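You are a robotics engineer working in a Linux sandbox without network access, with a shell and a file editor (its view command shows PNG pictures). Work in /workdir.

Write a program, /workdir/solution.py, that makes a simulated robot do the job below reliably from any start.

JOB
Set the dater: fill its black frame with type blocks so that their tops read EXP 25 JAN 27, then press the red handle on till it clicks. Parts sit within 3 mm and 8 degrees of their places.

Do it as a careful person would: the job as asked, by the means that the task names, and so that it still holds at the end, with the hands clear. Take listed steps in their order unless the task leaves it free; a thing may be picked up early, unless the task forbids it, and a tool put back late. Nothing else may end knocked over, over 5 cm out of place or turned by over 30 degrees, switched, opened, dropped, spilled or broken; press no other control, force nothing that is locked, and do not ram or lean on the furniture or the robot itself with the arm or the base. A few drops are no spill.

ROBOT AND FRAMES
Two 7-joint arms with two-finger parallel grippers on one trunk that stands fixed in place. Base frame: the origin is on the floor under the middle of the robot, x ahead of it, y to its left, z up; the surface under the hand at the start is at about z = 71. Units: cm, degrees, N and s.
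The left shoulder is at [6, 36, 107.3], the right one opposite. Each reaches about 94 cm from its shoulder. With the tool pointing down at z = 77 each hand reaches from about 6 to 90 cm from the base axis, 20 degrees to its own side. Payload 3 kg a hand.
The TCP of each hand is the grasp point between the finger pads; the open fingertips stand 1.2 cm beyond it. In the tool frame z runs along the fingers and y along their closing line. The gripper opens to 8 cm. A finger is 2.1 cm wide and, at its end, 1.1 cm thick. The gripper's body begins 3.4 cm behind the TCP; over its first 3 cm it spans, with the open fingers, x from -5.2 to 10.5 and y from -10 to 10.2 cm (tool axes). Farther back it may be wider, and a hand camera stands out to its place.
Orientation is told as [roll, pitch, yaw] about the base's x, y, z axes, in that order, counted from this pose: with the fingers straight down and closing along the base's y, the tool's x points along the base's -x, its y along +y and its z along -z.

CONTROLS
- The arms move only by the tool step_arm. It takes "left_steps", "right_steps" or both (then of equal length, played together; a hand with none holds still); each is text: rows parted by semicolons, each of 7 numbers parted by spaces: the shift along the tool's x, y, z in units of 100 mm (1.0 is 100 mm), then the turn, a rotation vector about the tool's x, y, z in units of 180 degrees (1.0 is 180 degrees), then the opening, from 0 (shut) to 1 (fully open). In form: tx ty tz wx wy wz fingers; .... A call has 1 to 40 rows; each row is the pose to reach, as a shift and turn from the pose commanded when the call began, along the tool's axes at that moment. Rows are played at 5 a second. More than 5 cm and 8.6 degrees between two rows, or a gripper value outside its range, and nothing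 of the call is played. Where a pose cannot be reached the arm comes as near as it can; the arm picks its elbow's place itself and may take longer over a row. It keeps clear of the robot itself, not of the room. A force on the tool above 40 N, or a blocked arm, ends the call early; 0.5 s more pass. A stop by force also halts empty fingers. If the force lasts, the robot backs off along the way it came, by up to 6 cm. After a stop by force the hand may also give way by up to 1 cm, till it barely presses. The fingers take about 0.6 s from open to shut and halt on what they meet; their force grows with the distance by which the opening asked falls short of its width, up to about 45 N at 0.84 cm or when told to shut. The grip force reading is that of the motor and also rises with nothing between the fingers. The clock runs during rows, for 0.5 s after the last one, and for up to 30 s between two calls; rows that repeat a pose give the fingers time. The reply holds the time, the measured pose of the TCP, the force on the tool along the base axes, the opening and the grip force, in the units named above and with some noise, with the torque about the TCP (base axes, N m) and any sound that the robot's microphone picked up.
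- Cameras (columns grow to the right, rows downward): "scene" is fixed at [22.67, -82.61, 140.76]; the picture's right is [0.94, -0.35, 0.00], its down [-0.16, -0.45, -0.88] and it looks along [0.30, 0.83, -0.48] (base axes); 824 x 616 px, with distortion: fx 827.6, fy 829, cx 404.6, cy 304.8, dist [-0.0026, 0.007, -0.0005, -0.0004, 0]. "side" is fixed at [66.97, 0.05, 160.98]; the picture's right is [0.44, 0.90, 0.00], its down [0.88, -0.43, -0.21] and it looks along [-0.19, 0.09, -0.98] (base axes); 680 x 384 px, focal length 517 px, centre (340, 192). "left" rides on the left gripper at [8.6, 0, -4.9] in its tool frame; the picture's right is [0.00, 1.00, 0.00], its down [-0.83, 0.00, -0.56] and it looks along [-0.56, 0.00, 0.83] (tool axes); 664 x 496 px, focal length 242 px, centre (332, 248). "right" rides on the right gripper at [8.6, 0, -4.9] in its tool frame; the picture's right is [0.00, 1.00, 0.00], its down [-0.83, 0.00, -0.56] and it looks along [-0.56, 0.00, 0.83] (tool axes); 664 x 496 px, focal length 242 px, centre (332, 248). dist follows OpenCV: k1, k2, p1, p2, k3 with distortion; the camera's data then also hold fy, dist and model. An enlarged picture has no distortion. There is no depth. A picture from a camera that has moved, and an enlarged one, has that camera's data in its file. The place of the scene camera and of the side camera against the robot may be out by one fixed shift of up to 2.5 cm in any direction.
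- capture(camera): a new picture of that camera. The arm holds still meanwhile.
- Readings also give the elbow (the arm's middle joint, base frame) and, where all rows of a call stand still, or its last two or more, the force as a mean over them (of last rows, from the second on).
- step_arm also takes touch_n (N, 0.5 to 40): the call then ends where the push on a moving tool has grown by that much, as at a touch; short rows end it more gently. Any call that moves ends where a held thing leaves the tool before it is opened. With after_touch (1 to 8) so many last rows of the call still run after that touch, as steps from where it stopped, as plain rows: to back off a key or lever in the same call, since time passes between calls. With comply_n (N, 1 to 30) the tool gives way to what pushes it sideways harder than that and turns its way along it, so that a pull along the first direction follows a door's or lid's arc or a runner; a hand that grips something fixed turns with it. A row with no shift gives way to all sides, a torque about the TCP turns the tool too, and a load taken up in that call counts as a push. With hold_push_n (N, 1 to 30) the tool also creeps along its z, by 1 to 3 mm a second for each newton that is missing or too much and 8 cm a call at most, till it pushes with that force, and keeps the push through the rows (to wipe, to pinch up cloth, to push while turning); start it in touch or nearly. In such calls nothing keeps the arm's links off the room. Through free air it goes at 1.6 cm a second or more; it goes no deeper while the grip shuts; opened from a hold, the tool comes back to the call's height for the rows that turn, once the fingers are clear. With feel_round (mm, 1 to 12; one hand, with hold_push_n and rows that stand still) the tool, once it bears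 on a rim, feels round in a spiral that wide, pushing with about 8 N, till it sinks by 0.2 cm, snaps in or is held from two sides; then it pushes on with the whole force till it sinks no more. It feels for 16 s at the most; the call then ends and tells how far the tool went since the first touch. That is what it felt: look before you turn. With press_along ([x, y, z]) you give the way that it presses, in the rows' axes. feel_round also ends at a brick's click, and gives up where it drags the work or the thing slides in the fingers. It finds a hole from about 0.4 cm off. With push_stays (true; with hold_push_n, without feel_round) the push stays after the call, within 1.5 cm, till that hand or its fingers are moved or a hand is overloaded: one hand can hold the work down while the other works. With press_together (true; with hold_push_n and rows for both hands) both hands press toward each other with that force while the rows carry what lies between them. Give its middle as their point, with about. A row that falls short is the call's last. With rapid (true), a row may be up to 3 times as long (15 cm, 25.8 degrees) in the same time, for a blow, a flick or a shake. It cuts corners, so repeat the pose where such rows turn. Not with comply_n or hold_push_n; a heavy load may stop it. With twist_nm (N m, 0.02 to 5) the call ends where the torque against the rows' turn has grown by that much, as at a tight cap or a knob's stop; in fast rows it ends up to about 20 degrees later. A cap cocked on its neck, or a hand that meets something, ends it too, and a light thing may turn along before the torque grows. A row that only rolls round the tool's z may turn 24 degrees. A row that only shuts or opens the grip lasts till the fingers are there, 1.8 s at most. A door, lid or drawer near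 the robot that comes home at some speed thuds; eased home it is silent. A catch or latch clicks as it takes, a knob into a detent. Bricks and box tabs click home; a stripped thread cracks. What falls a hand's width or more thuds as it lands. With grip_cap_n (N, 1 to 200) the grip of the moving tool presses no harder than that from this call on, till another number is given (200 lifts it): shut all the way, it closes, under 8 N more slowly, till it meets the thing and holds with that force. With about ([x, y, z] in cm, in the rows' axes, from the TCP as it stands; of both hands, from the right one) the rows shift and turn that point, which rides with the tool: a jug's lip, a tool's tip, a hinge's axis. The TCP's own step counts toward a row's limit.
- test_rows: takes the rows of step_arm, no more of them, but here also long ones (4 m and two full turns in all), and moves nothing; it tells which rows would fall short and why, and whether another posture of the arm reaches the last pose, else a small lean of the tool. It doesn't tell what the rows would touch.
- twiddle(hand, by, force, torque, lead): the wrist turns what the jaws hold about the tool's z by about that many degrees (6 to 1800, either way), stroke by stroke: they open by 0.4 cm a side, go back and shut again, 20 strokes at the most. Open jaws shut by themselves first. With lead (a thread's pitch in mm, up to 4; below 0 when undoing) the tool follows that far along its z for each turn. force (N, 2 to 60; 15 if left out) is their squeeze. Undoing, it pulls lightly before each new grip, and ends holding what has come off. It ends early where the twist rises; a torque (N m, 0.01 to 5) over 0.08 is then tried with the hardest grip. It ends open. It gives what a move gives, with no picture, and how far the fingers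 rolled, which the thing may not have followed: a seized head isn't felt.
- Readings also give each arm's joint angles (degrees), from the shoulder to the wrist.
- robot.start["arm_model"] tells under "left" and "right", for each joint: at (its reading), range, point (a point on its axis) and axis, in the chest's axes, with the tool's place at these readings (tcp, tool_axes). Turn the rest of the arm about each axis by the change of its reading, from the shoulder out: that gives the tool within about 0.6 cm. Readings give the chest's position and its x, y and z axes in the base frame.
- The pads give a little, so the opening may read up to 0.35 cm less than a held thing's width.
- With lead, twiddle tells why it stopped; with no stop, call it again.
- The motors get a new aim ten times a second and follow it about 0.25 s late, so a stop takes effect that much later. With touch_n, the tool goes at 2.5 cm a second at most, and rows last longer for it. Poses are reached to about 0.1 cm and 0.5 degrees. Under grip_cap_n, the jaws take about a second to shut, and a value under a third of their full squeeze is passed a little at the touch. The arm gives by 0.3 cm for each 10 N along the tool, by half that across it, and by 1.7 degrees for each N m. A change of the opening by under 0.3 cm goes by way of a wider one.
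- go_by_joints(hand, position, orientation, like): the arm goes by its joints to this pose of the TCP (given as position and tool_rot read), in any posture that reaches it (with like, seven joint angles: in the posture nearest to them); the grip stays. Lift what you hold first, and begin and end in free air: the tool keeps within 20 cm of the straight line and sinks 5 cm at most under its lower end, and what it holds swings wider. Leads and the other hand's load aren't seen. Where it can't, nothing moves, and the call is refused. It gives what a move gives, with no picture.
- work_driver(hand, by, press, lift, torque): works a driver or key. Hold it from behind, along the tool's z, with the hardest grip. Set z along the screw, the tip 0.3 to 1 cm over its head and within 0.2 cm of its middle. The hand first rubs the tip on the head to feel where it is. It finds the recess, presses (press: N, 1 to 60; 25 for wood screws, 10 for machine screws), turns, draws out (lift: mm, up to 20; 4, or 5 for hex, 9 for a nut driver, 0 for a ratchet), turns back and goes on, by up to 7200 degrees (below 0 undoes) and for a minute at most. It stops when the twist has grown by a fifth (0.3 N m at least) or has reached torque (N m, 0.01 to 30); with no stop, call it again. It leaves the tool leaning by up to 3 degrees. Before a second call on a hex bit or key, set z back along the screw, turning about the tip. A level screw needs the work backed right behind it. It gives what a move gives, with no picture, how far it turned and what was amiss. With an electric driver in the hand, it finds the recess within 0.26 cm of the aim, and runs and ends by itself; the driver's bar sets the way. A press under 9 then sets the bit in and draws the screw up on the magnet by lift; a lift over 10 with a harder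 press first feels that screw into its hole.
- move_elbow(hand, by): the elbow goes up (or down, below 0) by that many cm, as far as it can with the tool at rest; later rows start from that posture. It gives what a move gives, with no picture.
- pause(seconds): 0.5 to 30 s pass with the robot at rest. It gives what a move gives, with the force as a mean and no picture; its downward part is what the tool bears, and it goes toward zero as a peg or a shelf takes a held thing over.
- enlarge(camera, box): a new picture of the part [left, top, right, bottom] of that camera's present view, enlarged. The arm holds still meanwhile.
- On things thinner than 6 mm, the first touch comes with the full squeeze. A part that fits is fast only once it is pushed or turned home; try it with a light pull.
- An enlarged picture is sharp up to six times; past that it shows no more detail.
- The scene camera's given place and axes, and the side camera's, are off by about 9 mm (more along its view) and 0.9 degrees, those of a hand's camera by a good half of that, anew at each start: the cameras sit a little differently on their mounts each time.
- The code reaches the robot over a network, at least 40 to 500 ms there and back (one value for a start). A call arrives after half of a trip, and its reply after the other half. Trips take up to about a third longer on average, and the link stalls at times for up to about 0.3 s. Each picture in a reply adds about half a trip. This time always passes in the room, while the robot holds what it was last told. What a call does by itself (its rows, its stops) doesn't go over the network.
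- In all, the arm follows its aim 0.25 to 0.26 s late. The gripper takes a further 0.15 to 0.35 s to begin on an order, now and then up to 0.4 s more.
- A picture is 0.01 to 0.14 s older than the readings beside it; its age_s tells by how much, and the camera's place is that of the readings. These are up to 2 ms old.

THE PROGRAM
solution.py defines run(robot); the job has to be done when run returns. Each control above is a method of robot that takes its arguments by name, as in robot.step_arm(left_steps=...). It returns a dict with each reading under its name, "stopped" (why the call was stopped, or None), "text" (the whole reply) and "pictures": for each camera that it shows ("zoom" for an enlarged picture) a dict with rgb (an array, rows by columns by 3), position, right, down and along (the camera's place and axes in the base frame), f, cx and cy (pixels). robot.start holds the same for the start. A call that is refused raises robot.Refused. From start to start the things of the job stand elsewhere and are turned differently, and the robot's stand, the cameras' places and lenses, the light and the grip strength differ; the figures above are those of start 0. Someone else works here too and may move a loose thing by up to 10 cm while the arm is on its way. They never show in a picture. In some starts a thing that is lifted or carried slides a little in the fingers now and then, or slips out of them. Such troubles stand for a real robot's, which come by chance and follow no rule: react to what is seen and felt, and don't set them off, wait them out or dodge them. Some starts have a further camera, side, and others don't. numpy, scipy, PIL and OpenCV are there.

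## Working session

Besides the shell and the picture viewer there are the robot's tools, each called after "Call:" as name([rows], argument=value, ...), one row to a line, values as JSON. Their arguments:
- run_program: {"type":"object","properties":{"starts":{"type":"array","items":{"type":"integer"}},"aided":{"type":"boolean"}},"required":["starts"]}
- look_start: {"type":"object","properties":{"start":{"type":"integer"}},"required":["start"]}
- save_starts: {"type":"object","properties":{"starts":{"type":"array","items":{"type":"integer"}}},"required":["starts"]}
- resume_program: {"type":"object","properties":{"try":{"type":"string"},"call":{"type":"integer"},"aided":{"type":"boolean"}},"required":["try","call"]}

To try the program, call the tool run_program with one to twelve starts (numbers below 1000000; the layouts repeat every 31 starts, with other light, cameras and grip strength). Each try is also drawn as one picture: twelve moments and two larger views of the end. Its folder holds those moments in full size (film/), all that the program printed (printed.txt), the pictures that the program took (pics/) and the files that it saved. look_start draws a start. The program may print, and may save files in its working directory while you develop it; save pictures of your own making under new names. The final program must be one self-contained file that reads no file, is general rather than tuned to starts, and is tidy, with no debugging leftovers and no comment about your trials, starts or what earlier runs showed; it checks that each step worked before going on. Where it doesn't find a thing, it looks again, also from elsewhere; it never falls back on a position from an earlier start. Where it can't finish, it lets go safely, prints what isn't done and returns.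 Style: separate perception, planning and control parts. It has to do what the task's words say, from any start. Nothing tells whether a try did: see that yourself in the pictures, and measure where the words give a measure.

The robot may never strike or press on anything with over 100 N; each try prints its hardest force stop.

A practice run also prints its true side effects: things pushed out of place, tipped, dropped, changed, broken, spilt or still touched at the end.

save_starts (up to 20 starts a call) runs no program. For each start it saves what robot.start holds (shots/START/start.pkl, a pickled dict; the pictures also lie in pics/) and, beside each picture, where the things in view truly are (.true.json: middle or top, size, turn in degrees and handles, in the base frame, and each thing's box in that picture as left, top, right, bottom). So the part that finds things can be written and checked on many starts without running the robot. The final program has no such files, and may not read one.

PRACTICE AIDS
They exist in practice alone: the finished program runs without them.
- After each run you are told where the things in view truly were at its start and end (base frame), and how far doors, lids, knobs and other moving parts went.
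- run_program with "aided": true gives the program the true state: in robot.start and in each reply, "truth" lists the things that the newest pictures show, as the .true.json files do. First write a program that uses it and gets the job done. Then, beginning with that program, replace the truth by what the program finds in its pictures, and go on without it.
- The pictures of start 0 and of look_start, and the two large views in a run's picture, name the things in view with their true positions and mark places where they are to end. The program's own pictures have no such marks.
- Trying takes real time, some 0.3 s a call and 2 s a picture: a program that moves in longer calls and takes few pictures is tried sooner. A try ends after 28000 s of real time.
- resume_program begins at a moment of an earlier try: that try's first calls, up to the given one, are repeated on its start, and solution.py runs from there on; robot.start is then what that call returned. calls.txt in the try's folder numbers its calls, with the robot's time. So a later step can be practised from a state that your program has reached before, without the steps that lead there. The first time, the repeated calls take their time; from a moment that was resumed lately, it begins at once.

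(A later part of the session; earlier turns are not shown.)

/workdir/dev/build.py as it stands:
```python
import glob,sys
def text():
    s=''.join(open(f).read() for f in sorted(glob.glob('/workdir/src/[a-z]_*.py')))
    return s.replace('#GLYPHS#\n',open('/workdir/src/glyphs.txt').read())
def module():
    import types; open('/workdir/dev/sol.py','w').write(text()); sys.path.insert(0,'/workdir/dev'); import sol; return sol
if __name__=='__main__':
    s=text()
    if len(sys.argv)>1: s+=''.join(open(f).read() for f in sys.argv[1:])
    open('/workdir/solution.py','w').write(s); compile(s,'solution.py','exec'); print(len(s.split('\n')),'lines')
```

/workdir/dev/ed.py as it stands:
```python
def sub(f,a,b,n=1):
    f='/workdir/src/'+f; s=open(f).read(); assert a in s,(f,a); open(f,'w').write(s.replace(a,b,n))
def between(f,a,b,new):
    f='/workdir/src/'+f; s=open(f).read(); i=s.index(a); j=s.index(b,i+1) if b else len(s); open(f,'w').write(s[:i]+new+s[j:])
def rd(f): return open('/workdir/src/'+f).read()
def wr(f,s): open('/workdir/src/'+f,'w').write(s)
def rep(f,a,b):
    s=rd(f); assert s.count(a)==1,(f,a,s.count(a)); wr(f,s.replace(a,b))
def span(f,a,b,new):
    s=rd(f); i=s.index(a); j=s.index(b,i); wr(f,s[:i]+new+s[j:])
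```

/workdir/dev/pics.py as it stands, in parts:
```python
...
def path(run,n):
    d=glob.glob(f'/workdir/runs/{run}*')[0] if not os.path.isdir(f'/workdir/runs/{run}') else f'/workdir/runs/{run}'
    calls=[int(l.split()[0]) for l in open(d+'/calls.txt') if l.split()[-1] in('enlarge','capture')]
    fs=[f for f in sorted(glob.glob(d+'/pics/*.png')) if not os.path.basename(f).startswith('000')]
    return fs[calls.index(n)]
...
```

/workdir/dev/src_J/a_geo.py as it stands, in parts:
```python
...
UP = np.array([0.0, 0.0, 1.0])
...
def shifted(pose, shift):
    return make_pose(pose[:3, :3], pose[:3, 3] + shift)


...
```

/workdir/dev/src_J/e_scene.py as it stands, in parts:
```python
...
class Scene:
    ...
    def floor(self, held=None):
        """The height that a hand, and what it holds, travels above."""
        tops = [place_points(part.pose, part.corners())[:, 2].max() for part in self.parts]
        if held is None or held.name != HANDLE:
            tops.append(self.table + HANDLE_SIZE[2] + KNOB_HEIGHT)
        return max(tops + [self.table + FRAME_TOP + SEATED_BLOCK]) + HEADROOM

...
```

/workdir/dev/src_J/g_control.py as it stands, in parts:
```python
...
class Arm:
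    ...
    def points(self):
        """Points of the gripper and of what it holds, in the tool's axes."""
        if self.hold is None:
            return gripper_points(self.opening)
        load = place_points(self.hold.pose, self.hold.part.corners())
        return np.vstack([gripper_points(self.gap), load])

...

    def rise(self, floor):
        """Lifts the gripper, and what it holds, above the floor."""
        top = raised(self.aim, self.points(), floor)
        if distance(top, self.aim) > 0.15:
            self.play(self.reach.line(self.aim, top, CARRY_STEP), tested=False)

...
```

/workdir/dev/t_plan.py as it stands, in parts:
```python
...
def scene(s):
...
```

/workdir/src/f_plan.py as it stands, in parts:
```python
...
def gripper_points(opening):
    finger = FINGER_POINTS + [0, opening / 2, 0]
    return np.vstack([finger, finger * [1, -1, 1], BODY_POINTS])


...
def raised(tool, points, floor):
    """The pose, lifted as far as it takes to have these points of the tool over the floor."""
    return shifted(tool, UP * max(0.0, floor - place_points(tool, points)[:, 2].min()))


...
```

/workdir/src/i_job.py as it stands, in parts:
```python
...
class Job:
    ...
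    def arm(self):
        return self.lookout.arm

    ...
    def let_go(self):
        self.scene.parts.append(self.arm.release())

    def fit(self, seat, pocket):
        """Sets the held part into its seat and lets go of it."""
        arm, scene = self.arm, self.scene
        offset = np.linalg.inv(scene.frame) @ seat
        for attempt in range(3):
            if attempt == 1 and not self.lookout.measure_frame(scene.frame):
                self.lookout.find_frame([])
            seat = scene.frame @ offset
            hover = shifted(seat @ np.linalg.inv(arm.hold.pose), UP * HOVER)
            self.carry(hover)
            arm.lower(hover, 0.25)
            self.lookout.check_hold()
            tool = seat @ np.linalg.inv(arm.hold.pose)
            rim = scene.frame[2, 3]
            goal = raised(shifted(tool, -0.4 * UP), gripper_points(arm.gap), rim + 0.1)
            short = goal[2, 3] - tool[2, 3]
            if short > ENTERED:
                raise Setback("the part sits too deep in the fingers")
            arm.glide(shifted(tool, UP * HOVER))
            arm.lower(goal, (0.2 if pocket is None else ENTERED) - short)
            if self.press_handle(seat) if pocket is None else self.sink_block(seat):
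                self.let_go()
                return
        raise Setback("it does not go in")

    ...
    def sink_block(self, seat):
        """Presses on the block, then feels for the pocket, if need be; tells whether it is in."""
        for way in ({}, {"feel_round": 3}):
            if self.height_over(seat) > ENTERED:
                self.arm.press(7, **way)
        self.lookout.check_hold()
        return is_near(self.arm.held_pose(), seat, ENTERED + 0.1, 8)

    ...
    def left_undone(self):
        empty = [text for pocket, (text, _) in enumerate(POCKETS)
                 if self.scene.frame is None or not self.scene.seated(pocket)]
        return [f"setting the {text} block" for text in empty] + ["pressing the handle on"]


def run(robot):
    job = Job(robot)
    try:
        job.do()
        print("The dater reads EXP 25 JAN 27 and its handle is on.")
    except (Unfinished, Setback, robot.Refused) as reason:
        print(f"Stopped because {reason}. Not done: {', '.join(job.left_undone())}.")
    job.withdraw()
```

```bash
cd /workdir && cat > /tmp/e6.py <<'EOF'
import sys; sys.path.insert(0,'/workdir/dev')
from ed import *
rep('g_control.py','''    def rise(self, floor):
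        """Lifts the gripper, and what it holds, above the floor."""
        top = raised(self.aim, self.points(), floor)
''','''    def rise(self, floor, points=None):
        """Lifts the gripper and what it holds, or just these points, above the floor."""
        top = raised(self.aim, self.points() if points is None else points, floor)
''')
rep('i_job.py','''            rim = scene.frame[2, 3]
            goal = raised(shifted(tool, -0.4 * UP), gripper_points(arm.gap), rim + 0.1)
''','''            rim, gripper = scene.frame[2, 3], gripper_points(arm.gap)
            goal = raised(shifted(tool, -0.4 * UP), gripper, rim + 0.1)
''')
rep('i_job.py','''self.sink_block(seat):
                self.let_go()
''','''self.sink_block(seat):
                arm.rise(rim + 0.25, gripper)
                self.let_go()
''')
EOF
python3 /tmp/e6.py; grep -B6 -A8 'did not close' runs/031_start111/log.txt | cut -c1-170; for s in 105 107 108 110 111 115; do grep -A1 'glance.*MISSED' runs/031_start$s/log.txt | grep MISSED | cut -c1-130 | sed "s/^/$s/"; done
```

```text
 179.4   glance#149 7 MISSED [58.42 10.25 74.66 | -134.7 t0.2] res 0 err[ 0.12 -0.04  0.06] yaw0.3 tilt 0
 182.4   glance#153 7 seen [58.36 10.22 74.51 | -134.9 t0.7] res 49 err[ 0.07 -0.06 -0.09] yaw0.1 tilt 0
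 182.4 == EXP 0
 184.6   glance#156 EXP seen [64.00 -0.24 73.98 | 105.0 t0.0] res 49 err[-0.   -0.14 -0.02] yaw-0.0 tilt 0
 184.6   plan final cost 0.0 fitter open 3.4 tool [64.00 -0.24 73.78 | -75.0 l0.0] grasp [ 0.   0.  -0.2] goal [66.28 18.09 74.57 | -135.0 t0.0]
 190.0   glance#159 EXP seen [64.00 -0.19 73.98 | 105.1 t0.0] res 45 err[-0.   -0.09 -0.02] yaw0.1 tilt 0
 199.3 !! Setback the fingers did not close squarely on the part in grip
 217.0   glance#180 EXP MISSED [64.00 -0.19 73.98 | 105.1 t0.0] res 45 err[ 2.9   4.31 -0.02] yaw0.1 tilt 0
 221.7   glance#183 EXP MISSED [64.00 -0.19 73.98 | 105.1 t0.0] res 45 err[ 2.9   4.31 -0.02] yaw0.1 tilt 0
 225.1   glance#186 EXP MISSED [64.00 -0.19 73.98 | 105.1 t0.0] res 45 err[ 2.9   4.31 -0.02] yaw0.1 tilt 0
 227.4   glance#189 EXP seen [61.10 -4.54 73.98 | 104.5 t0.0] res 49 err[ 0.   -0.04 -0.02] yaw-0.5 tilt 0
 227.4   plan final cost 0.0 fitter open 3.4 tool [61.10 -4.54 73.78 | -75.5 l0.0] grasp [ 0.   0.  -0.2] goal [66.28 18.09 74.57 | -135.0 t0.0]
 231.9   glance#192 EXP seen [61.07 -4.52 73.98 | 104.5 t0.0] res 44 err[-0.03 -0.02 -0.02] yaw-0.5 tilt 0
 239.4   grip EXP gap 2.13 at [61.10 -4.58 73.79 | -75.1 l0.1]
 249.4   hold#203 moved [ 0.08 -0.08  0.02] [ 0.  -0.  -0.4] [66.31 17.96 77.91 | -134.5 t0.4]  err[ 0.02 -0.05 -0.09] yaw-0.5 tilt 0
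105 172.3   glance#128 5 MISSED [73.75 11.47 74.63 | -135.1 t0.3] res 0 err[-0.04 -0.03  0.03] yaw-0.1 tilt 0
105 266.9   glance#194 7 MISSED [68.89 6.79 74.58 | -135.1 t0.1] res 0 err[-0.   -0.01 -0.02] yaw-0.1 tilt 0
105 354.0   glance#256 JAN MISSED [71.97 9.76 74.63 | -134.9 t0.4] res 0 err[-0.04 -0.05  0.03] yaw0.1 tilt 0
107 174.5   glance#151 7 MISSED [58.39 17.36 74.99 | -134.4 t0.5] res 0 err[ 0.08 -0.05  0.39] yaw-0.4 tilt 0
107 249.8   glance#215 handle MISSED [68.72 18.49 72.54 | 43.9 t0.0] res 0 err[-9.18  1.99 -0.06] yaw-177.1 tilt 0
107 254.5   glance#218 handle MISSED [68.72 18.49 72.54 | 43.9 t0.0] res 0 err[-9.18  1.99 -0.06] yaw-177.1 tilt 0
107 258.4   glance#221 handle MISSED [68.72 18.49 72.54 | 43.9 t0.0] res 0 err[-9.18  1.99 -0.06] yaw-177.1 tilt 0
108 150.5   glance#95 5 MISSED [63.30 22.25 75.04 | -135.1 t0.2] res 0 err[0.1  0.06 0.44] yaw-1.1 tilt 0
108 243.1   glance#152 7 MISSED [58.45 17.47 74.86 | -135.3 t0.2] res 0 err[-0.06  0.07  0.26] yaw-0.3 tilt 0
110  77.9   glance#67 2 MISSED [60.93 19.98 75.03 | -134.8 t0.4] res 0 err[-0.06 -0.02  0.43] yaw0.2 tilt 0
110 112.2   glance#96 5 MISSED [59.49 18.70 75.05 | -134.8 t0.0] res 0 err[-0.11  0.    0.45] yaw0.2 tilt 0
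110 183.6   glance#153 7 MISSED [54.81 13.92 75.02 | -134.9 t0.5] res 0 err[-0.08  0.12  0.42] yaw0.1 tilt 0
110 259.6   glance#214 JAN MISSED [57.79 16.85 74.71 | -134.8 t0.3] res 0 err[-0.12 -0.05  0.11] yaw0.2 tilt 0
111 179.4   glance#149 7 MISSED [58.42 10.25 74.66 | -134.7 t0.2] res 0 err[ 0.12 -0.04  0.06] yaw0.3 tilt 0
111 217.0   glance#180 EXP MISSED [64.00 -0.19 73.98 | 105.1 t0.0] res 45 err[ 2.9   4.31 -0.02] yaw0.1 tilt 0
111 221.7   glance#183 EXP MISSED [64.00 -0.19 73.98 | 105.1 t0.0] res 45 err[ 2.9   4.31 -0.02] yaw0.1 tilt 0
111 225.1   glance#186 EXP MISSED [64.00 -0.19 73.98 | 105.1 t0.0] res 45 err[ 2.9   4.31 -0.02] yaw0.1 tilt 0
111 257.6   glance#211 EXP MISSED [66.23 18.06 74.92 | -135.0 t0.1] res 0 err[ 0.03 -0.14  0.32] yaw0.0 tilt 0
115  79.9   glance#65 2 MISSED [74.93 19.90 74.99 | -135.1 t0.3] res 0 err[-0.16 -0.01  0.39] yaw-0.1 tilt 0
115 217.0   glance#170 7 MISSED [68.90 13.89 74.59 | -134.7 t0.6] res 0 err[-0.09 -0.   -0.01] yaw0.3 tilt 0
```

```bash
cd /workdir && cat > /tmp/e7.py <<'EOF'
import sys; sys.path.insert(0,'/workdir/dev')
from ed import *
rep('i_job.py','''    except (Unfinished, Setback, robot.Refused) as reason:
        print(f"Stopped because {reason}. Not done: {', '.join(job.left_undone())}.")
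''','''    except Exception as reason:  # whatever it is, the hand is to let go and get clear
        print(f"Stopped: {reason}. Not done: {', '.join(job.left_undone())}.")
''')
EOF
python3 /tmp/e7.py; python3 dev/build.py && python3 dev/lint.py; python3 dev/build.py dev/hooks.py; sed -n 1,135p src/i_job.py
```

```text
2146 lines
unused run 2138
undefined set()
2225 lines

# ======================================================================================
# The job
# ======================================================================================

FILLING_ORDER = (1, 2, 4, 5, 0, 3)
ROUNDS = 3
STEPS, SETBACKS = 10, 3  # at the most, for one part in one round
HOVER = 3.4  # over its seat, where a part is lined up
ENTERED = 0.75  # over its seat, from where a block slides home by itself


class Job:
    def __init__(self, robot):
        self.scene = Scene()
        self.arms = [Arm(robot, "left"), Arm(robot, "right")]
        self.lookout = Lookout(self.scene, self.arms)
        self.fitter, self.helper = self.arms
        self.shunned = defaultdict(list)  # for each part's name, tool poses that did not work
        self.clicked = False
        self.trouble = "a block does not stay in its place"

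    @property
    def arm(self):
        return self.lookout.arm

    def do(self):
        self.lookout.first_survey()
        frame = self.scene.frame[:3, 3]
        self.fitter, self.helper = sorted(
            self.arms, key=lambda arm: np.linalg.norm(arm.reach.shoulder - frame))
        if not (any(self.fill_frame() for _ in range(ROUNDS))
                and any(self.attempt(None) for _ in range(ROUNDS))):
            raise Unfinished(self.trouble)

    def fill_frame(self):
        """Goes once through the pockets; tells whether the row then reads as it should."""
        for pocket in FILLING_ORDER:
            self.attempt(pocket)
        return self.lookout.read_row()

    def attempt(self, pocket):
        """Tells whether a seat could be filled; if not, it is left for the next round."""
        try:
            self.bring(pocket)
        except Unfinished as trouble:
            self.trouble = trouble
            self.free_hand()
        return self.is_home(pocket)

    def is_home(self, pocket):
        return self.scene.seated(pocket) is not None and (pocket is not None or self.clicked)

    def bring(self, pocket):
        """Gets the right part into a seat, trying anew after a drop or a setback."""
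        name, last_place, setbacks, trouble = name_for(pocket), None, 0, "it does not stay in place"
        for _ in range(STEPS):
            if self.is_home(pocket) or setbacks == SETBACKS:
                break
            part = self.scene.loose(pocket)
            try:
                self.lookout.take(self.fitter, self.scene.frame[:3, 3])
                if part is None:
                    self.lookout.search(name, last_place)
                else:
                    last_place = part.pose[:3, 3]
                    self.move(part, pocket)
            except Dropped as drop:
                last_place, trouble = self.arm.pose[:3, 3], drop
                self.lookout.search(name, last_place)
            except Setback as setback:
                last_place, trouble, setbacks = self.arm.pose[:3, 3], setback, setbacks + 1
                self.free_hand()
                self.arm.unwind(self.scene.table + HIGH_FLOOR)
                self.lookout.map_table()
        if not self.is_home(pocket):
            raise Unfinished(f"{describe(name)} could not be fitted: {trouble}")

    def planner(self, part, pocket):
        return Planner(self.scene, part, self.scene.seat(pocket), self.fitter.reach,
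                       self.helper.reach, self.shunned[part.name])

    def plan(self, part, pocket):
        """The best transfer for this part; the table is looked over before it is relied on."""
        found = self.planner(part, pocket).transfers()
        if not (found and found[0].final):
            self.lookout.map_table()
            found = self.planner(part, pocket).transfers()
        if not found:
            raise Unfinished(f"there is no way to get hold of {describe(part.name)}")
        return found[0]

    def move(self, part, pocket):
        """One step that brings the part into its seat or nearer to that."""
        if not self.lookout.inspect(part) or self.is_home(pocket):
            return
        transfer = self.plan(part, pocket)
        arm = self.fitter if transfer.reach is self.fitter.reach else self.helper
        self.lookout.take(arm, part.pose[:3, 3])
        if not self.reach_for(part, transfer):
            return
        if transfer.width == 0:
            self.drag(part, transfer.goal)
        else:
            self.pick(part, transfer)
            if transfer.final:
                self.fit(transfer.goal, pocket)
            else:
                self.put_down(transfer.goal, transfer.hold)
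        arm.rise(self.scene.floor())
        self.lookout.confirm(part)

    def reach_for(self, part, transfer):
        """Brings the fingers to the part, unless it is no longer where it was planned for."""
        arm, scene, planned = self.arm, self.scene, part.pose
        self.shunned[part.name].append(planned @ transfer.grasp)
        arm.travel(planned @ transfer.grasp, scene.floor(), transfer.opening)
        if not (self.lookout.confirm(part) and is_near(part.pose, planned, 0.6, 8)):
            self.shunned[part.name].pop()
            return False
        tool = part.pose @ transfer.grasp
        arm.travel(approach(tool, arm.points(), scene.floor()), scene.floor())
        if not arm.lower(tool, 0.3 if transfer.final else 0.45):
            raise Setback("the fingers met something on their way down")
        return True

    def pick(self, part, transfer):
        self.arm.grip(part, transfer.holds(part))
        self.shunned[part.name].pop()
        self.scene.forget(part)

    def drag(self, part, goal):
        self.arm.drag((goal - part.pose)[:3, 3] * (1, 1, 0))
        part.pose, part.resolution = goal, 0.0
```

Call:
run_program(starts=[96,97,98,99,100,101,102,103,104,126], aided=true)

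```text
start 96: the program ran to its end; ended at 319 s after 274 calls; force stops 0; side effects: none; picture: runs/032_start96/film.png
truly, at the start (base frame, cm): exp type block middle [56.2, -11.9, 72.5], turned -29.0 degrees; two type block middle [45.8, -4.2, 72.5], turned -61.0 degrees; five type block middle [77.1, -0.8, 72.5], turned 16.0 degrees; jan type block middle [63.6, -11.6, 72.5], turned -157.0 degrees; two type block middle [67.0, -8.1, 72.5], turned -2.0 degrees; seven type block middle [64.1, -3.7, 72.5], turned 113.0 degrees; dater handle middle [74.2, 7.3, 73.8], turned 65.0 degrees; three type block middle [51.1, -11.9, 72.9], turned -135.0 degrees; dater frame middle [69.6, 14.5, 72.8], turned -135.0 degrees; kitchen scale tare button middle [65.0, -24.7, 72.9], slid to -0.0 (shut 0.0, open 0.2); jun type block middle [58.9, -4.0, 72.9], turned -135.0 degrees; one type block middle [53.0, -1.4, 72.9], turned -135.0 degrees; kitchen scale middle [75.0, -26.9, 71.9], turned -135.0 degrees
truly, at the end (base frame, cm): exp type block middle [73.4, 18.1, 73.1], turned -135.0 degrees; two type block middle [66.8, 11.6, 73.1], turned -135.0 degrees; five type block middle [70.3, 15.1, 73.1], turned -135.0 degrees; jan type block middle [68.5, 13.3, 73.1], turned -135.0 degrees; two type block middle [71.6, 16.4, 73.1], turned -135.0 degrees; seven type block middle [65.5, 10.3, 73.1], turned -135.0 degrees; dater handle middle [69.7, 14.5, 76.3], turned 45.0 degrees; dater frame middle [69.7, 14.5, 72.8], turned -135.0 degrees; jun type block middle [58.9, -4.0, 72.9], turned -135.0 degrees; marker cap middle [85.6, 0.7, 72.0], turned 134.0 degrees; black marker pen middle [82.0, -2.6, 71.9], turned 135.0 degrees; one type block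 middle [53.0, -1.4, 72.9], turned -135.0 degrees; three type block middle [51.1, -11.9, 72.9], turned -135.0 degrees; order card middle [83.8, -15.2, 71.0], turned -47.0 degrees; kitchen scale tare button middle [65.0, -24.7, 72.9], slid to -0.0 (shut 0.0, open 0.2)
truly, parts that move: kitchen scale tare button slides from 0 (shut) to 2 (open) mm: -0 at the start, -0 to -0 on the way, -0 at the end; top cabinet drawer slides from 0 (shut) to 455 (open) mm: 0 at the start, 0 to 0 on the way, 0 at the end; right front corner flap tab turns from 0 (shut) to 60 (open) degrees: 0 at the start, 0 to 0 on the way, 0 at the end
The dater reads EXP 25 JAN 27 and its handle is on.

start 97: the program ran to its end; ended at 328 s after 248 calls; force stops 0; side effects: none; picture: runs/032_start97/film.png
truly, at the start (base frame, cm): exp type block middle [70.2, 4.4, 72.5], turned 65.0 degrees; two type block middle [59.0, -5.5, 72.5], turned -42.0 degrees; five type block middle [54.8, -10.2, 72.5], turned -77.0 degrees; jan type block middle [51.2, -14.9, 72.5], turned 158.0 degrees; two type block middle [66.0, -2.4, 72.5], turned 169.0 degrees; seven type block middle [63.9, -9.4, 72.5], turned -135.0 degrees; dater handle middle [66.8, 8.7, 73.8], turned -133.0 degrees; dater frame middle [62.6, 14.5, 72.8], turned -135.0 degrees; kitchen scale tare button middle [57.9, -24.7, 72.9], slid to -0.0 (shut 0.0, open 0.2); kitchen scale middle [67.9, -26.9, 71.9], turned -135.0 degrees; three type block middle [44.0, -11.9, 72.9], turned -135.0 degrees; jun type block middle [51.8, -4.0, 72.9], turned -135.0 degrees; one type block middle [46.0, -1.4, 72.9], turned -135.0 degrees; order card middle [76.7, -15.2, 71.0], turned -47.0 degrees; marker cap middle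 [78.6, 0.7, 72.0], turned 134.0 degrees; black marker pen middle [74.9, -2.6, 71.9], turned 135.0 degrees
truly, at the end (base frame, cm): exp type block middle [66.3, 18.2, 73.1], turned -135.0 degrees; two type block middle [59.7, 11.6, 73.1], turned -135.0 degrees; five type block middle [63.3, 15.2, 73.1], turned -135.0 degrees; jan type block middle [61.5, 13.4, 73.1], turned -135.0 degrees; two type block middle [64.5, 16.4, 73.1], turned -135.0 degrees; seven type block middle [58.5, 10.4, 73.1], turned -135.0 degrees; dater handle middle [62.6, 14.5, 76.3], turned -135.0 degrees; dater frame middle [62.6, 14.5, 72.8], turned -135.0 degrees; jun type block middle [51.8, -4.0, 72.9], turned -135.0 degrees; marker cap middle [78.6, 0.7, 72.0], turned 134.0 degrees; black marker pen middle [74.9, -2.6, 71.9], turned 135.0 degrees; one type block middle [46.0, -1.4, 72.9], turned -135.0 degrees; three type block middle [44.0, -11.9, 72.9], turned -135.0 degrees; order card middle [76.7, -15.2, 71.0], turned -47.0 degrees; kitchen scale tare button middle [57.9, -24.7, 72.9], slid to -0.0 (shut 0.0, open 0.2)
truly, parts that move: kitchen scale tare button slides from 0 (shut) to 2 (open) mm: -0 at the start, -0 to -0 on the way, -0 at the end; top cabinet drawer slides from 0 (shut) to 455 (open) mm: 0 at the start, 0 to 0 on the way, 0 at the end; right front corner flap tab turns from 0 (shut) to 60 (open) degrees: 0 at the start, 0 to 0 on the way, 0 at the end
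The dater reads EXP 25 JAN 27 and its handle is on.

start 98: the program ran to its end; ended at 367 s after 239 calls; force stops 0; side effects: none; picture: runs/032_start98/film.png
truly, at the start (base frame, cm): exp type block middle [59.1, -5.1, 72.5], turned 58.0 degrees; two type block middle [56.7, 0.8, 72.5], turned -44.0 degrees; five type block middle [46.4, 6.1, 72.9], turned -135.0 degrees; jan type block middle [54.0, 19.9, 72.5], turned 160.0 degrees; two type block middle [66.5, 9.6, 72.5], turned -137.0 degrees; seven type block middle [70.8, 15.6, 72.5], turned -117.0 degrees; dater handle middle [81.4, 18.6, 73.8], turned 52.0 degrees; kitchen scale tare button middle [61.4, -14.1, 72.9], slid to -0.0 (shut 0.0, open 0.2); three type block middle [47.5, -1.3, 72.9], turned -135.0 degrees; one type block middle [49.5, 9.2, 72.9], turned -135.0 degrees; dater frame middle [66.1, 25.1, 72.8], turned -135.0 degrees; jun type block middle [55.4, 6.6, 72.9], turned -135.0 degrees; kitchen scale middle [71.4, -16.3, 71.9], turned -135.0 degrees; order card middle [80.3, -4.6, 71.0], turned -47.0 degrees; black marker pen middle [78.5, 8.0, 71.9], turned 135.0 degrees
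truly, at the end (base frame, cm): exp type block middle [69.8, 28.8, 73.1], turned -135.0 degrees; two type block middle [63.3, 22.2, 73.1], turned -135.0 degrees; five type block middle [66.8, 25.8, 73.1], turned -135.0 degrees; jan type block middle [65.0, 24.0, 73.1], turned -135.0 degrees; two type block middle [68.0, 27.0, 73.1], turned -135.0 degrees; seven type block middle [62.0, 21.0, 73.1], turned -135.0 degrees; dater handle middle [66.1, 25.1, 76.3], turned 45.0 degrees; dater frame middle [66.1, 25.1, 72.8], turned -135.0 degrees; jun type block middle [55.4, 6.6, 72.9], turned -135.0 degrees; marker cap middle [82.1, 11.3, 72.0], turned 134.0 degrees; black marker pen middle [78.5, 8.0, 71.9], turned 135.0 degrees; one type block middle [49.5, 9.2, 72.9], turned -135.0 degrees; three type block middle [47.5, -1.3, 72.9], turned -135.0 degrees; order card middle [80.3, -4.6, 71.0], turned -47.0 degrees; kitchen scale tare button middle [61.4, -14.1, 72.9], slid to -0.0 (shut 0.0, open 0.2)
truly, parts that move: kitchen scale tare button slides from 0 (shut) to 2 (open) mm: -0 at the start, -0 to -0 on the way, -0 at the end; right front corner flap tab turns from 0 (shut) to 60 (open) degrees: 0 at the start, 0 to 0 on the way, 0 at the end; right front corner flap turns from 0 (shut) to 90 (open) degrees: 0 at the start, 0 to 0 on the way, 0 at the end; top cabinet drawer slides from 0 (shut) to 455 (open) mm: 0 at the start, 0 to 0 on the way, 0 at the end; right front corner flap turns from 0 (shut) to 90 (open) degrees: 0 at the start, 0 to 0 on the way, 0 at the end; right front corner flap turns from 0 (shut) to 90 (open) degrees: 0 at the start, 0 to 0 on the way, 0 at the end
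The dater reads EXP 25 JAN 27 and its handle is on.

start 99: the program ran to its end; ended at 354 s after 285 calls; force stops 0; side effects: none; picture: runs/032_start99/film.png
truly, at the start (base frame, cm): exp type block middle [59.5, -4.8, 72.5], turned 61.0 degrees; two type block middle [71.6, 11.3, 72.5], turned 32.0 degrees; five type block middle [64.9, 5.2, 72.5], turned -78.0 degrees; jan type block middle [51.0, -10.8, 72.5], turned 139.0 degrees; two type block middle [52.6, 18.1, 72.5], turned -9.0 degrees; seven type block middle [59.2, 9.8, 72.5], turned -66.0 degrees; dater handle middle [74.9, 22.7, 73.8], turned -138.0 degrees; dater frame middle [62.6, 21.6, 72.8], turned -135.0 degrees; three type block middle [44.0, -4.8, 72.9], turned -135.0 degrees; kitchen scale tare button middle [57.9, -17.6, 72.9], slid to -0.0 (shut 0.0, open 0.2); jun type block middle [51.8, 3.0, 72.9], turned -135.0 degrees; one type block middle [46.0, 5.7, 72.9], turned -135.0 degrees; kitchen scale middle [67.9, -19.8, 71.9], turned -135.0 degrees; black marker pen middle [74.9, 4.5, 71.9], turned 135.0 degrees; order card middle [76.7, -8.1, 71.0], turned -47.0 degrees; marker cap middle [78.6, 7.8, 72.0], turned 134.0 degrees
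truly, at the end (base frame, cm): exp type block middle [66.3, 25.3, 73.1], turned -135.0 degrees; two type block middle [59.7, 18.7, 73.1], turned -135.0 degrees; five type block middle [63.3, 22.2, 73.1], turned -135.0 degrees; jan type block middle [61.5, 20.4, 73.1], turned -135.0 degrees; two type block middle [64.6, 23.5, 73.1], turned -135.0 degrees; seven type block middle [58.5, 17.4, 73.1], turned -135.0 degrees; dater handle middle [62.6, 21.6, 76.3], turned -135.0 degrees; dater frame middle [62.6, 21.6, 72.8], turned -135.0 degrees; jun type block middle [51.8, 3.0, 72.9], turned -135.0 degrees; marker cap middle [78.6, 7.8, 72.0], turned 134.0 degrees; black marker pen middle [74.9, 4.5, 71.9], turned 135.0 degrees; one type block middle [46.0, 5.7, 72.9], turned -135.0 degrees; three type block middle [44.0, -4.8, 72.9], turned -135.0 degrees; order card middle [76.7, -8.1, 71.0], turned -47.0 degrees; kitchen scale tare button middle [57.9, -17.6, 72.9], slid to -0.0 (shut 0.0, open 0.2)
truly, parts that move: kitchen scale tare button slides from 0 (shut) to 2 (open) mm: -0 at the start, -0 to -0 on the way, -0 at the end; top cabinet drawer slides from 0 (shut) to 455 (open) mm: 0 at the start, 0 to 0 on the way, 0 at the end; right front corner flap tab turns from 0 (shut) to 60 (open) degrees: 0 at the start, 0 to 0 on the way, 0 at the end; right front corner flap turns from 0 (shut) to 90 (open) degrees: 0 at the start, 0 to 0 on the way, 0 at the end; right front corner flap turns from 0 (shut) to 90 (open) degrees: 0 at the start, 0 to 0 on the way, 0 at the end; right front corner flap turns from 0 (shut) to 90 (open) degrees: 0 at the start, 0 to 0 on the way, 0 at the end
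The dater reads EXP 25 JAN 27 and its handle is on.

start 100: the program ran to its end; ended at 285 s after 246 calls; force stops 0; side effects: none; picture: runs/032_start100/film.png
truly, at the start (base frame, cm): exp type block middle [57.5, 0.3, 72.5], turned 24.0 degrees; two type block middle [50.1, -11.8, 72.5], turned -69.0 degrees; five type block middle [52.0, 16.5, 72.5], turned -152.0 degrees; jan type block middle [59.1, -7.3, 72.5], turned 155.0 degrees; two type block middle [37.9, 2.3, 72.5], turned 107.0 degrees; seven type block middle [61.0, 10.0, 72.5], turned -92.0 degrees; dater handle middle [71.2, 13.6, 73.8], turned -136.0 degrees; kitchen scale tare button middle [57.9, -17.6, 72.9], slid to -0.0 (shut 0.0, open 0.2); kitchen scale middle [67.9, -19.8, 71.9], turned -135.0 degrees; dater frame middle [62.6, 21.6, 72.8], turned -135.0 degrees; order card middle [76.7, -8.1, 71.0], turned -47.0 degrees; three type block middle [44.0, -4.8, 72.9], turned -135.0 degrees; jun type block middle [51.8, 3.0, 72.9], turned -135.0 degrees; card offcut middle [84.1, -17.7, 71.0], turned -115.0 degrees; ink pad middle [79.5, -37.1, 71.8], turned -135.0 degrees; one type block middle [46.0, 5.7, 72.9], turned -135.0 degrees
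truly, at the end (base frame, cm): exp type block middle [66.2, 25.2, 73.1], turned -136.0 degrees; two type block middle [59.7, 18.7, 73.1], turned -136.0 degrees; five type block middle [63.2, 22.2, 73.1], turned -135.0 degrees; jan type block middle [61.4, 20.5, 73.1], turned -135.0 degrees; two type block middle [64.4, 23.4, 73.1], turned -135.0 degrees; seven type block middle [58.4, 17.4, 73.1], turned -135.0 degrees; dater handle middle [62.6, 21.6, 76.3], turned -135.0 degrees; dater frame middle [62.6, 21.6, 72.8], turned -135.0 degrees; jun type block middle [51.8, 3.0, 72.9], turned -135.0 degrees; marker cap middle [78.6, 7.8, 72.0], turned 134.0 degrees; black marker pen middle [74.9, 4.5, 71.9], turned 135.0 degrees; one type block middle [46.0, 5.7, 72.9], turned -135.0 degrees; three type block middle [44.0, -4.8, 72.9], turned -135.0 degrees; order card middle [76.7, -8.1, 71.0], turned -47.0 degrees; kitchen scale tare button middle [57.9, -17.6, 72.9], slid to -0.0 (shut 0.0, open 0.2)
truly, parts that move: kitchen scale tare button slides from 0 (shut) to 2 (open) mm: -0 at the start, -0 to -0 on the way, -0 at the end; top cabinet drawer slides from 0 (shut) to 455 (open) mm: 0 at the start, 0 to 0 on the way, 0 at the end; right front corner flap tab turns from 0 (shut) to 60 (open) degrees: 0 at the start, 0 to 0 on the way, 0 at the end
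The dater reads EXP 25 JAN 27 and its handle is on.

start 101: the program ran to its end; ended at 352 s after 272 calls; force stops 0; side effects: none; picture: runs/032_start101/film.png
truly, at the start (base frame, cm): exp type block middle [74.0, 6.3, 72.5], turned 146.0 degrees; two type block middle [84.3, 14.1, 72.5], turned 6.0 degrees; five type block middle [47.1, 5.2, 72.5], turned 47.0 degrees; jan type block middle [54.9, -8.3, 72.5], turned -69.0 degrees; two type block middle [72.8, 0.2, 72.5], turned -130.0 degrees; seven type block middle [66.4, 3.4, 72.5], turned -130.0 degrees; dater handle middle [81.7, 22.2, 73.8], turned -129.0 degrees; three type block middle [51.1, -4.8, 72.9], turned -135.0 degrees; kitchen scale tare button middle [65.0, -17.6, 72.9], slid to -0.0 (shut 0.0, open 0.2); jun type block middle [58.9, 3.1, 72.9], turned -135.0 degrees; one type block middle [53.0, 5.7, 72.9], turned -135.0 degrees; kitchen scale middle [75.0, -19.8, 71.9], turned -135.0 degrees; dater frame middle [69.6, 21.6, 72.8], turned -135.0 degrees; order card middle [83.8, -8.1, 71.0], turned -47.0 degrees; black marker pen middle [82.0, 4.5, 71.9], turned 135.0 degrees
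truly, at the end (base frame, cm): exp type block middle [73.4, 25.2, 73.1], turned -136.0 degrees; two type block middle [71.6, 23.5, 73.1], turned -135.0 degrees; five type block middle [70.3, 22.2, 73.1], turned -135.0 degrees; jan type block middle [68.6, 20.5, 73.1], turned -135.0 degrees; two type block middle [66.8, 18.7, 73.1], turned -135.0 degrees; seven type block middle [65.6, 17.4, 73.1], turned -135.0 degrees; dater handle middle [69.7, 21.6, 76.3], turned -135.0 degrees; dater frame middle [69.7, 21.6, 72.8], turned -135.0 degrees; jun type block middle [58.9, 3.1, 72.9], turned -135.0 degrees; marker cap middle [85.6, 7.8, 72.0], turned 134.0 degrees; black marker pen middle [82.0, 4.5, 71.9], turned 135.0 degrees; one type block middle [53.0, 5.7, 72.9], turned -135.0 degrees; three type block middle [51.1, -4.8, 72.9], turned -135.0 degrees; order card middle [83.8, -8.1, 71.0], turned -47.0 degrees; kitchen scale tare button middle [65.0, -17.6, 72.9], slid to -0.0 (shut 0.0, open 0.2)
truly, parts that move: kitchen scale tare button slides from 0 (shut) to 2 (open) mm: -0 at the start, -0 to -0 on the way, -0 at the end; right front corner flap turns from 0 (shut) to 90 (open) degrees: 0 at the start, 0 to 0 on the way, 0 at the end; right front corner flap tab turns from 0 (shut) to 60 (open) degrees: 0 at the start, 0 to 0 on the way, 0 at the end; front wall turns from 0 (shut) to 90 (open) degrees: 0 at the start, 0 to 0 on the way, 0 at the end; top cabinet drawer slides from 0 (shut) to 455 (open) mm: 0 at the start, 0 to 0 on the way, 0 at the end
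The dater reads EXP 25 JAN 27 and its handle is on.

start 102: the program ran to its end; ended at 417 s after 296 calls; force stops 0; side effects: none; picture: runs/032_start102/film.png
truly, at the start (base frame, cm): exp type block middle [50.9, -16.0, 72.5], turned -69.0 degrees; two type block middle [56.7, -3.8, 72.6], turned -149.0 degrees; five type block middle [35.9, -4.6, 72.5], turned 114.0 degrees; jan type block middle [53.5, -8.4, 72.5], turned 82.0 degrees; two type block middle [43.7, 1.4, 72.5], turned 154.0 degrees; seven type block middle [58.1, -14.3, 72.5], turned -149.0 degrees; dater handle middle [69.0, 3.0, 73.8], turned 73.0 degrees; kitchen scale tare button middle [57.9, -24.7, 72.9], slid to -0.0 (shut 0.0, open 0.2); kitchen scale middle [67.9, -26.9, 71.9], turned -135.0 degrees; three type block middle [44.0, -11.9, 72.9], turned -135.0 degrees; dater frame middle [62.6, 14.5, 72.8], turned -135.0 degrees; jun type block middle [51.8, -4.0, 72.9], turned -135.0 degrees; one type block middle [46.0, -1.4, 72.9], turned -135.0 degrees; order card middle [76.7, -15.2, 71.0], turned -47.0 degrees; ink pad middle [79.5, -44.2, 71.8], turned -135.0 degrees; black marker pen middle [74.9, -2.6, 71.9], turned 135.0 degrees
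truly, at the end (base frame, cm): exp type block middle [66.2, 18.2, 73.1], turned -135.0 degrees; two type block middle [64.4, 16.4, 73.1], turned -135.0 degrees; five type block middle [63.1, 15.1, 73.1], turned -135.0 degrees; jan type block middle [61.4, 13.4, 73.1], turned -135.0 degrees; two type block middle [59.6, 11.6, 73.1], turned -135.0 degrees; seven type block middle [68.3, -6.2, 71.7], turned -38.0 degrees; dater handle middle [69.0, 3.0, 73.8], turned 73.0 degrees; dater frame middle [62.5, 14.5, 72.8], turned -135.0 degrees; jun type block middle [51.8, -4.0, 72.9], turned -135.0 degrees; one type block middle [46.0, -1.4, 72.9], turned -135.0 degrees; marker cap middle [78.6, 0.7, 72.0], turned 134.0 degrees; black marker pen middle [74.9, -2.6, 71.9], turned 135.0 degrees; three type block middle [44.0, -11.9, 72.9], turned -135.0 degrees; order card middle [76.7, -15.2, 71.0], turned -47.0 degrees; kitchen scale tare button middle [57.9, -24.7, 72.9], slid to -0.0 (shut 0.0, open 0.2)
truly, parts that move: kitchen scale tare button slides from 0 (shut) to 2 (open) mm: -0 at the start, -0 to -0 on the way, -0 at the end; right front corner flap tab turns from 0 (shut) to 60 (open) degrees: 0 at the start, 0 to 0 on the way, 0 at the end
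Stopped: there is no way to get hold of the 7 block. Not done: setting the 7 block, pressing the handle on.

start 103: the program ran to its end; ended at 476 s after 334 calls; force stops 0; side effects: none; picture: runs/032_start103/film.png
truly, at the start (base frame, cm): exp type block middle [76.9, 2.1, 72.5], turned -53.0 degrees; two type block middle [78.0, -9.1, 72.5], turned -119.0 degrees; five type block middle [79.2, -4.4, 72.5], turned -92.0 degrees; jan type block middle [72.1, 16.9, 72.5], turned -121.0 degrees; two type block middle [71.7, -15.9, 72.5], turned 170.0 degrees; seven type block middle [68.4, 9.2, 72.5], turned 31.0 degrees; dater handle middle [88.4, 9.5, 73.8], turned -100.0 degrees; three type block middle [58.1, -11.9, 72.9], turned -135.0 degrees; dater frame middle [76.7, 14.5, 72.8], turned -135.0 degrees; kitchen scale tare button middle [72.1, -24.7, 72.9], slid to -0.0 (shut 0.0, open 0.2); jun type block middle [66.0, -4.0, 72.9], turned -135.0 degrees; one type block middle [60.1, -1.4, 72.9], turned -135.0 degrees; kitchen scale middle [82.0, -26.9, 71.9], turned -135.0 degrees
truly, at the end (base frame, cm): exp type block middle [80.4, 18.2, 73.1], turned -134.0 degrees; two type block middle [78.7, 16.4, 73.1], turned -133.0 degrees; five type block middle [77.4, 15.1, 73.1], turned -135.0 degrees; jan type block middle [75.6, 13.4, 73.1], turned -135.0 degrees; two type block middle [73.9, 11.6, 73.1], turned -136.0 degrees; seven type block middle [72.6, 10.4, 73.1], turned -135.0 degrees; dater handle middle [76.7, 14.5, 76.3], turned -135.0 degrees; dater frame middle [76.7, 14.5, 72.8], turned -135.0 degrees; jun type block middle [66.0, -4.0, 72.9], turned -135.0 degrees; marker cap middle [92.7, 0.7, 72.0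], turned 134.0 degrees; black marker pen middle [89.1, -2.6, 71.9], turned 135.0 degrees; one type block middle [60.1, -1.4, 72.9], turned -135.0 degrees; three type block middle [58.1, -11.9, 72.9], turned -135.0 degrees; order card middle [90.9, -15.2, 71.0], turned -47.0 degrees; kitchen scale tare button middle [72.1, -24.7, 72.9], slid to -0.0 (shut 0.0, open 0.2)
truly, parts that move: kitchen scale tare button slides from 0 (shut) to 2 (open) mm: -0 at the start, -0 to -0 on the way, -0 at the end; top cabinet drawer slides from 0 (shut) to 455 (open) mm: 0 at the start, 0 to 0 on the way, 0 at the end; right front corner flap tab turns from 0 (shut) to 60 (open) degrees: 0 at the start, 0 to 0 on the way, 0 at the end; right front corner flap turns from 0 (shut) to 90 (open) degrees: 0 at the start, 0 to 0 on the way, 0 at the end
The dater reads EXP 25 JAN 27 and its handle is on.

start 104: the program ran to its end; ended at 664 s after 427 calls; force stops 0; side effects: none; picture: runs/032_start104/film.png
truly, at the start (base frame, cm): exp type block middle [72.7, -11.5, 72.5], turned 112.0 degrees; two type block middle [70.4, -4.9, 72.5], turned 111.0 degrees; five type block middle [75.9, -15.5, 72.5], turned -164.0 degrees; jan type block middle [62.4, -22.5, 72.5], turned -100.0 degrees; two type block middle [61.9, 0.2, 72.5], turned 8.0 degrees; seven type block middle [66.7, -27.3, 72.5], turned 128.0 degrees; dater handle middle [81.9, -3.8, 73.8], turned 63.0 degrees; three type block middle [54.6, -22.5, 72.9], turned -135.0 degrees; dater frame middle [73.2, 3.9, 72.8], turned -135.0 degrees; kitchen scale tare button middle [68.5, -35.3, 72.9], slid to -0.0 (shut 0.0, open 0.2); jun type block middle [62.4, -14.6, 72.9], turned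 -135.0 degrees; one type block middle [56.6, -12.0, 72.9], turned -135.0 degrees; kitchen scale middle [78.5, -37.5, 71.9], turned -135.0 degrees
truly, at the end (base frame, cm): exp type block middle [76.9, 7.5, 73.1], turned -135.0 degrees; two type block middle [75.1, 5.8, 73.1], turned -135.0 degrees; five type block middle [73.8, 4.5, 73.1], turned -135.0 degrees; jan type block middle [72.1, 2.7, 73.1], turned -135.0 degrees; two type block middle [70.3, 0.9, 73.1], turned -135.0 degrees; seven type block middle [69.0, -0.3, 73.1], turned -135.0 degrees; dater handle middle [73.2, 3.8, 76.3], turned 45.0 degrees; dater frame middle [73.2, 3.8, 72.8], turned -135.0 degrees; jun type block middle [62.4, -14.6, 72.9], turned -135.0 degrees; marker cap middle [89.2, -9.9, 72.0], turned 134.0 degrees; black marker pen middle [85.6, -13.2, 71.9], turned 135.0 degrees; one type block middle [56.6, -12.0, 72.9], turned -135.0 degrees; three type block middle [54.6, -22.5, 72.9], turned -135.0 degrees; order card middle [87.3, -25.8, 71.0], turned -47.0 degrees; kitchen scale tare button middle [68.5, -35.3, 72.9], slid to -0.0 (shut 0.0, open 0.2)
truly, parts that move: kitchen scale tare button slides from 0 (shut) to 2 (open) mm: -0 at the start, -0 to -0 on the way, -0 at the end; top cabinet drawer slides from 0 (shut) to 455 (open) mm: 0 at the start, 0 to 0 on the way, 0 at the end; right front corner flap turns from 0 (shut) to 90 (open) degrees: 0 at the start, 0 to 0 on the way, 0 at the end; right front corner flap tab turns from 0 (shut) to 60 (open) degrees: 0 at the start, 0 to 0 on the way, 0 at the end; right front corner flap turns from 0 (shut) to 90 (open) degrees: 0 at the start, 0 to 0 on the way, 0 at the end; right front corner flap turns from 0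 (shut) to 90 (open) degrees: 0 at the start, 0 to 0 on the way, 0 at the end
The dater reads EXP 25 JAN 27 and its handle is on.

start 126: the program ran to its end; ended at 388 s after 276 calls; force stops 0; side effects: none; picture: runs/032_start126/film.png
truly, at the start (base frame, cm): exp type block middle [67.8, -13.0, 72.5], turned -116.0 degrees; two type block middle [81.8, 5.2, 72.5], turned 35.0 degrees; five type block middle [63.4, 5.9, 72.5], turned 24.0 degrees; jan type block middle [89.1, 7.2, 72.5], turned 120.0 degrees; two type block middle [68.0, 1.6, 72.5], turned -71.0 degrees; seven type block middle [62.8, -15.1, 72.5], turned -80.0 degrees; dater handle middle [75.6, -3.3, 73.8], turned -139.0 degrees; three type block middle [54.6, -15.4, 72.9], turned -135.0 degrees; kitchen scale tare button middle [68.5, -28.2, 72.9], slid to -0.0 (shut 0.0, open 0.2); one type block middle [56.6, -4.9, 72.9], turned -135.0 degrees; jun type block middle [62.4, -7.6, 72.9], turned -135.0 degrees; kitchen scale middle [78.5, -30.4, 71.9], turned -135.0 degrees; dater frame middle [73.2, 11.0, 72.8], turned -135.0 degrees; order card middle [87.3, -18.7, 71.0], turned -47.0 degrees; black marker pen middle [85.6, -6.1, 71.9], turned 135.0 degrees
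truly, at the end (base frame, cm): exp type block middle [76.9, 14.6, 73.1], turned -135.0 degrees; two type block middle [75.1, 12.9, 73.1], turned -135.0 degrees; five type block middle [73.9, 11.6, 73.1], turned -135.0 degrees; jan type block middle [72.1, 9.8, 73.1], turned -135.0 degrees; two type block middle [70.3, 8.1, 73.1], turned -135.0 degrees; seven type block middle [69.0, 6.7, 73.1], turned -135.0 degrees; dater handle middle [73.2, 11.0, 76.3], turned -135.0 degrees; dater frame middle [73.2, 11.0, 72.8], turned -135.0 degrees; jun type block middle [62.4, -7.6, 72.9], turned -135.0 degrees; marker cap middle [89.2, -2.8, 72.0], turned 134.0 degrees; black marker pen middle [85.6, -6.1, 71.9], turned 135.0 degrees; one type block middle [56.6, -4.9, 72.9], turned -135.0 degrees; three type block middle [54.6, -15.4, 72.9], turned -135.0 degrees; order card middle [87.3, -18.7, 71.0], turned -47.0 degrees; kitchen scale tare button middle [68.5, -28.2, 72.9], slid to -0.0 (shut 0.0, open 0.2)
truly, parts that move: kitchen scale tare button slides from 0 (shut) to 2 (open) mm: -0 at the start, -0 to -0 on the way, -0 at the end; top cabinet drawer slides from 0 (shut) to 455 (open) mm: 0 at the start, 0 to 0 on the way, 0 at the end; right front corner flap turns from 0 (shut) to 90 (open) degrees: 0 at the start, 0 to 0 on the way, 0 at the end; front wall turns from 0 (shut) to 90 (open) degrees: 0 at the start, 0 to 0 on the way, 0 at the end
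The dater reads EXP 25 JAN 27 and its handle is on.
```

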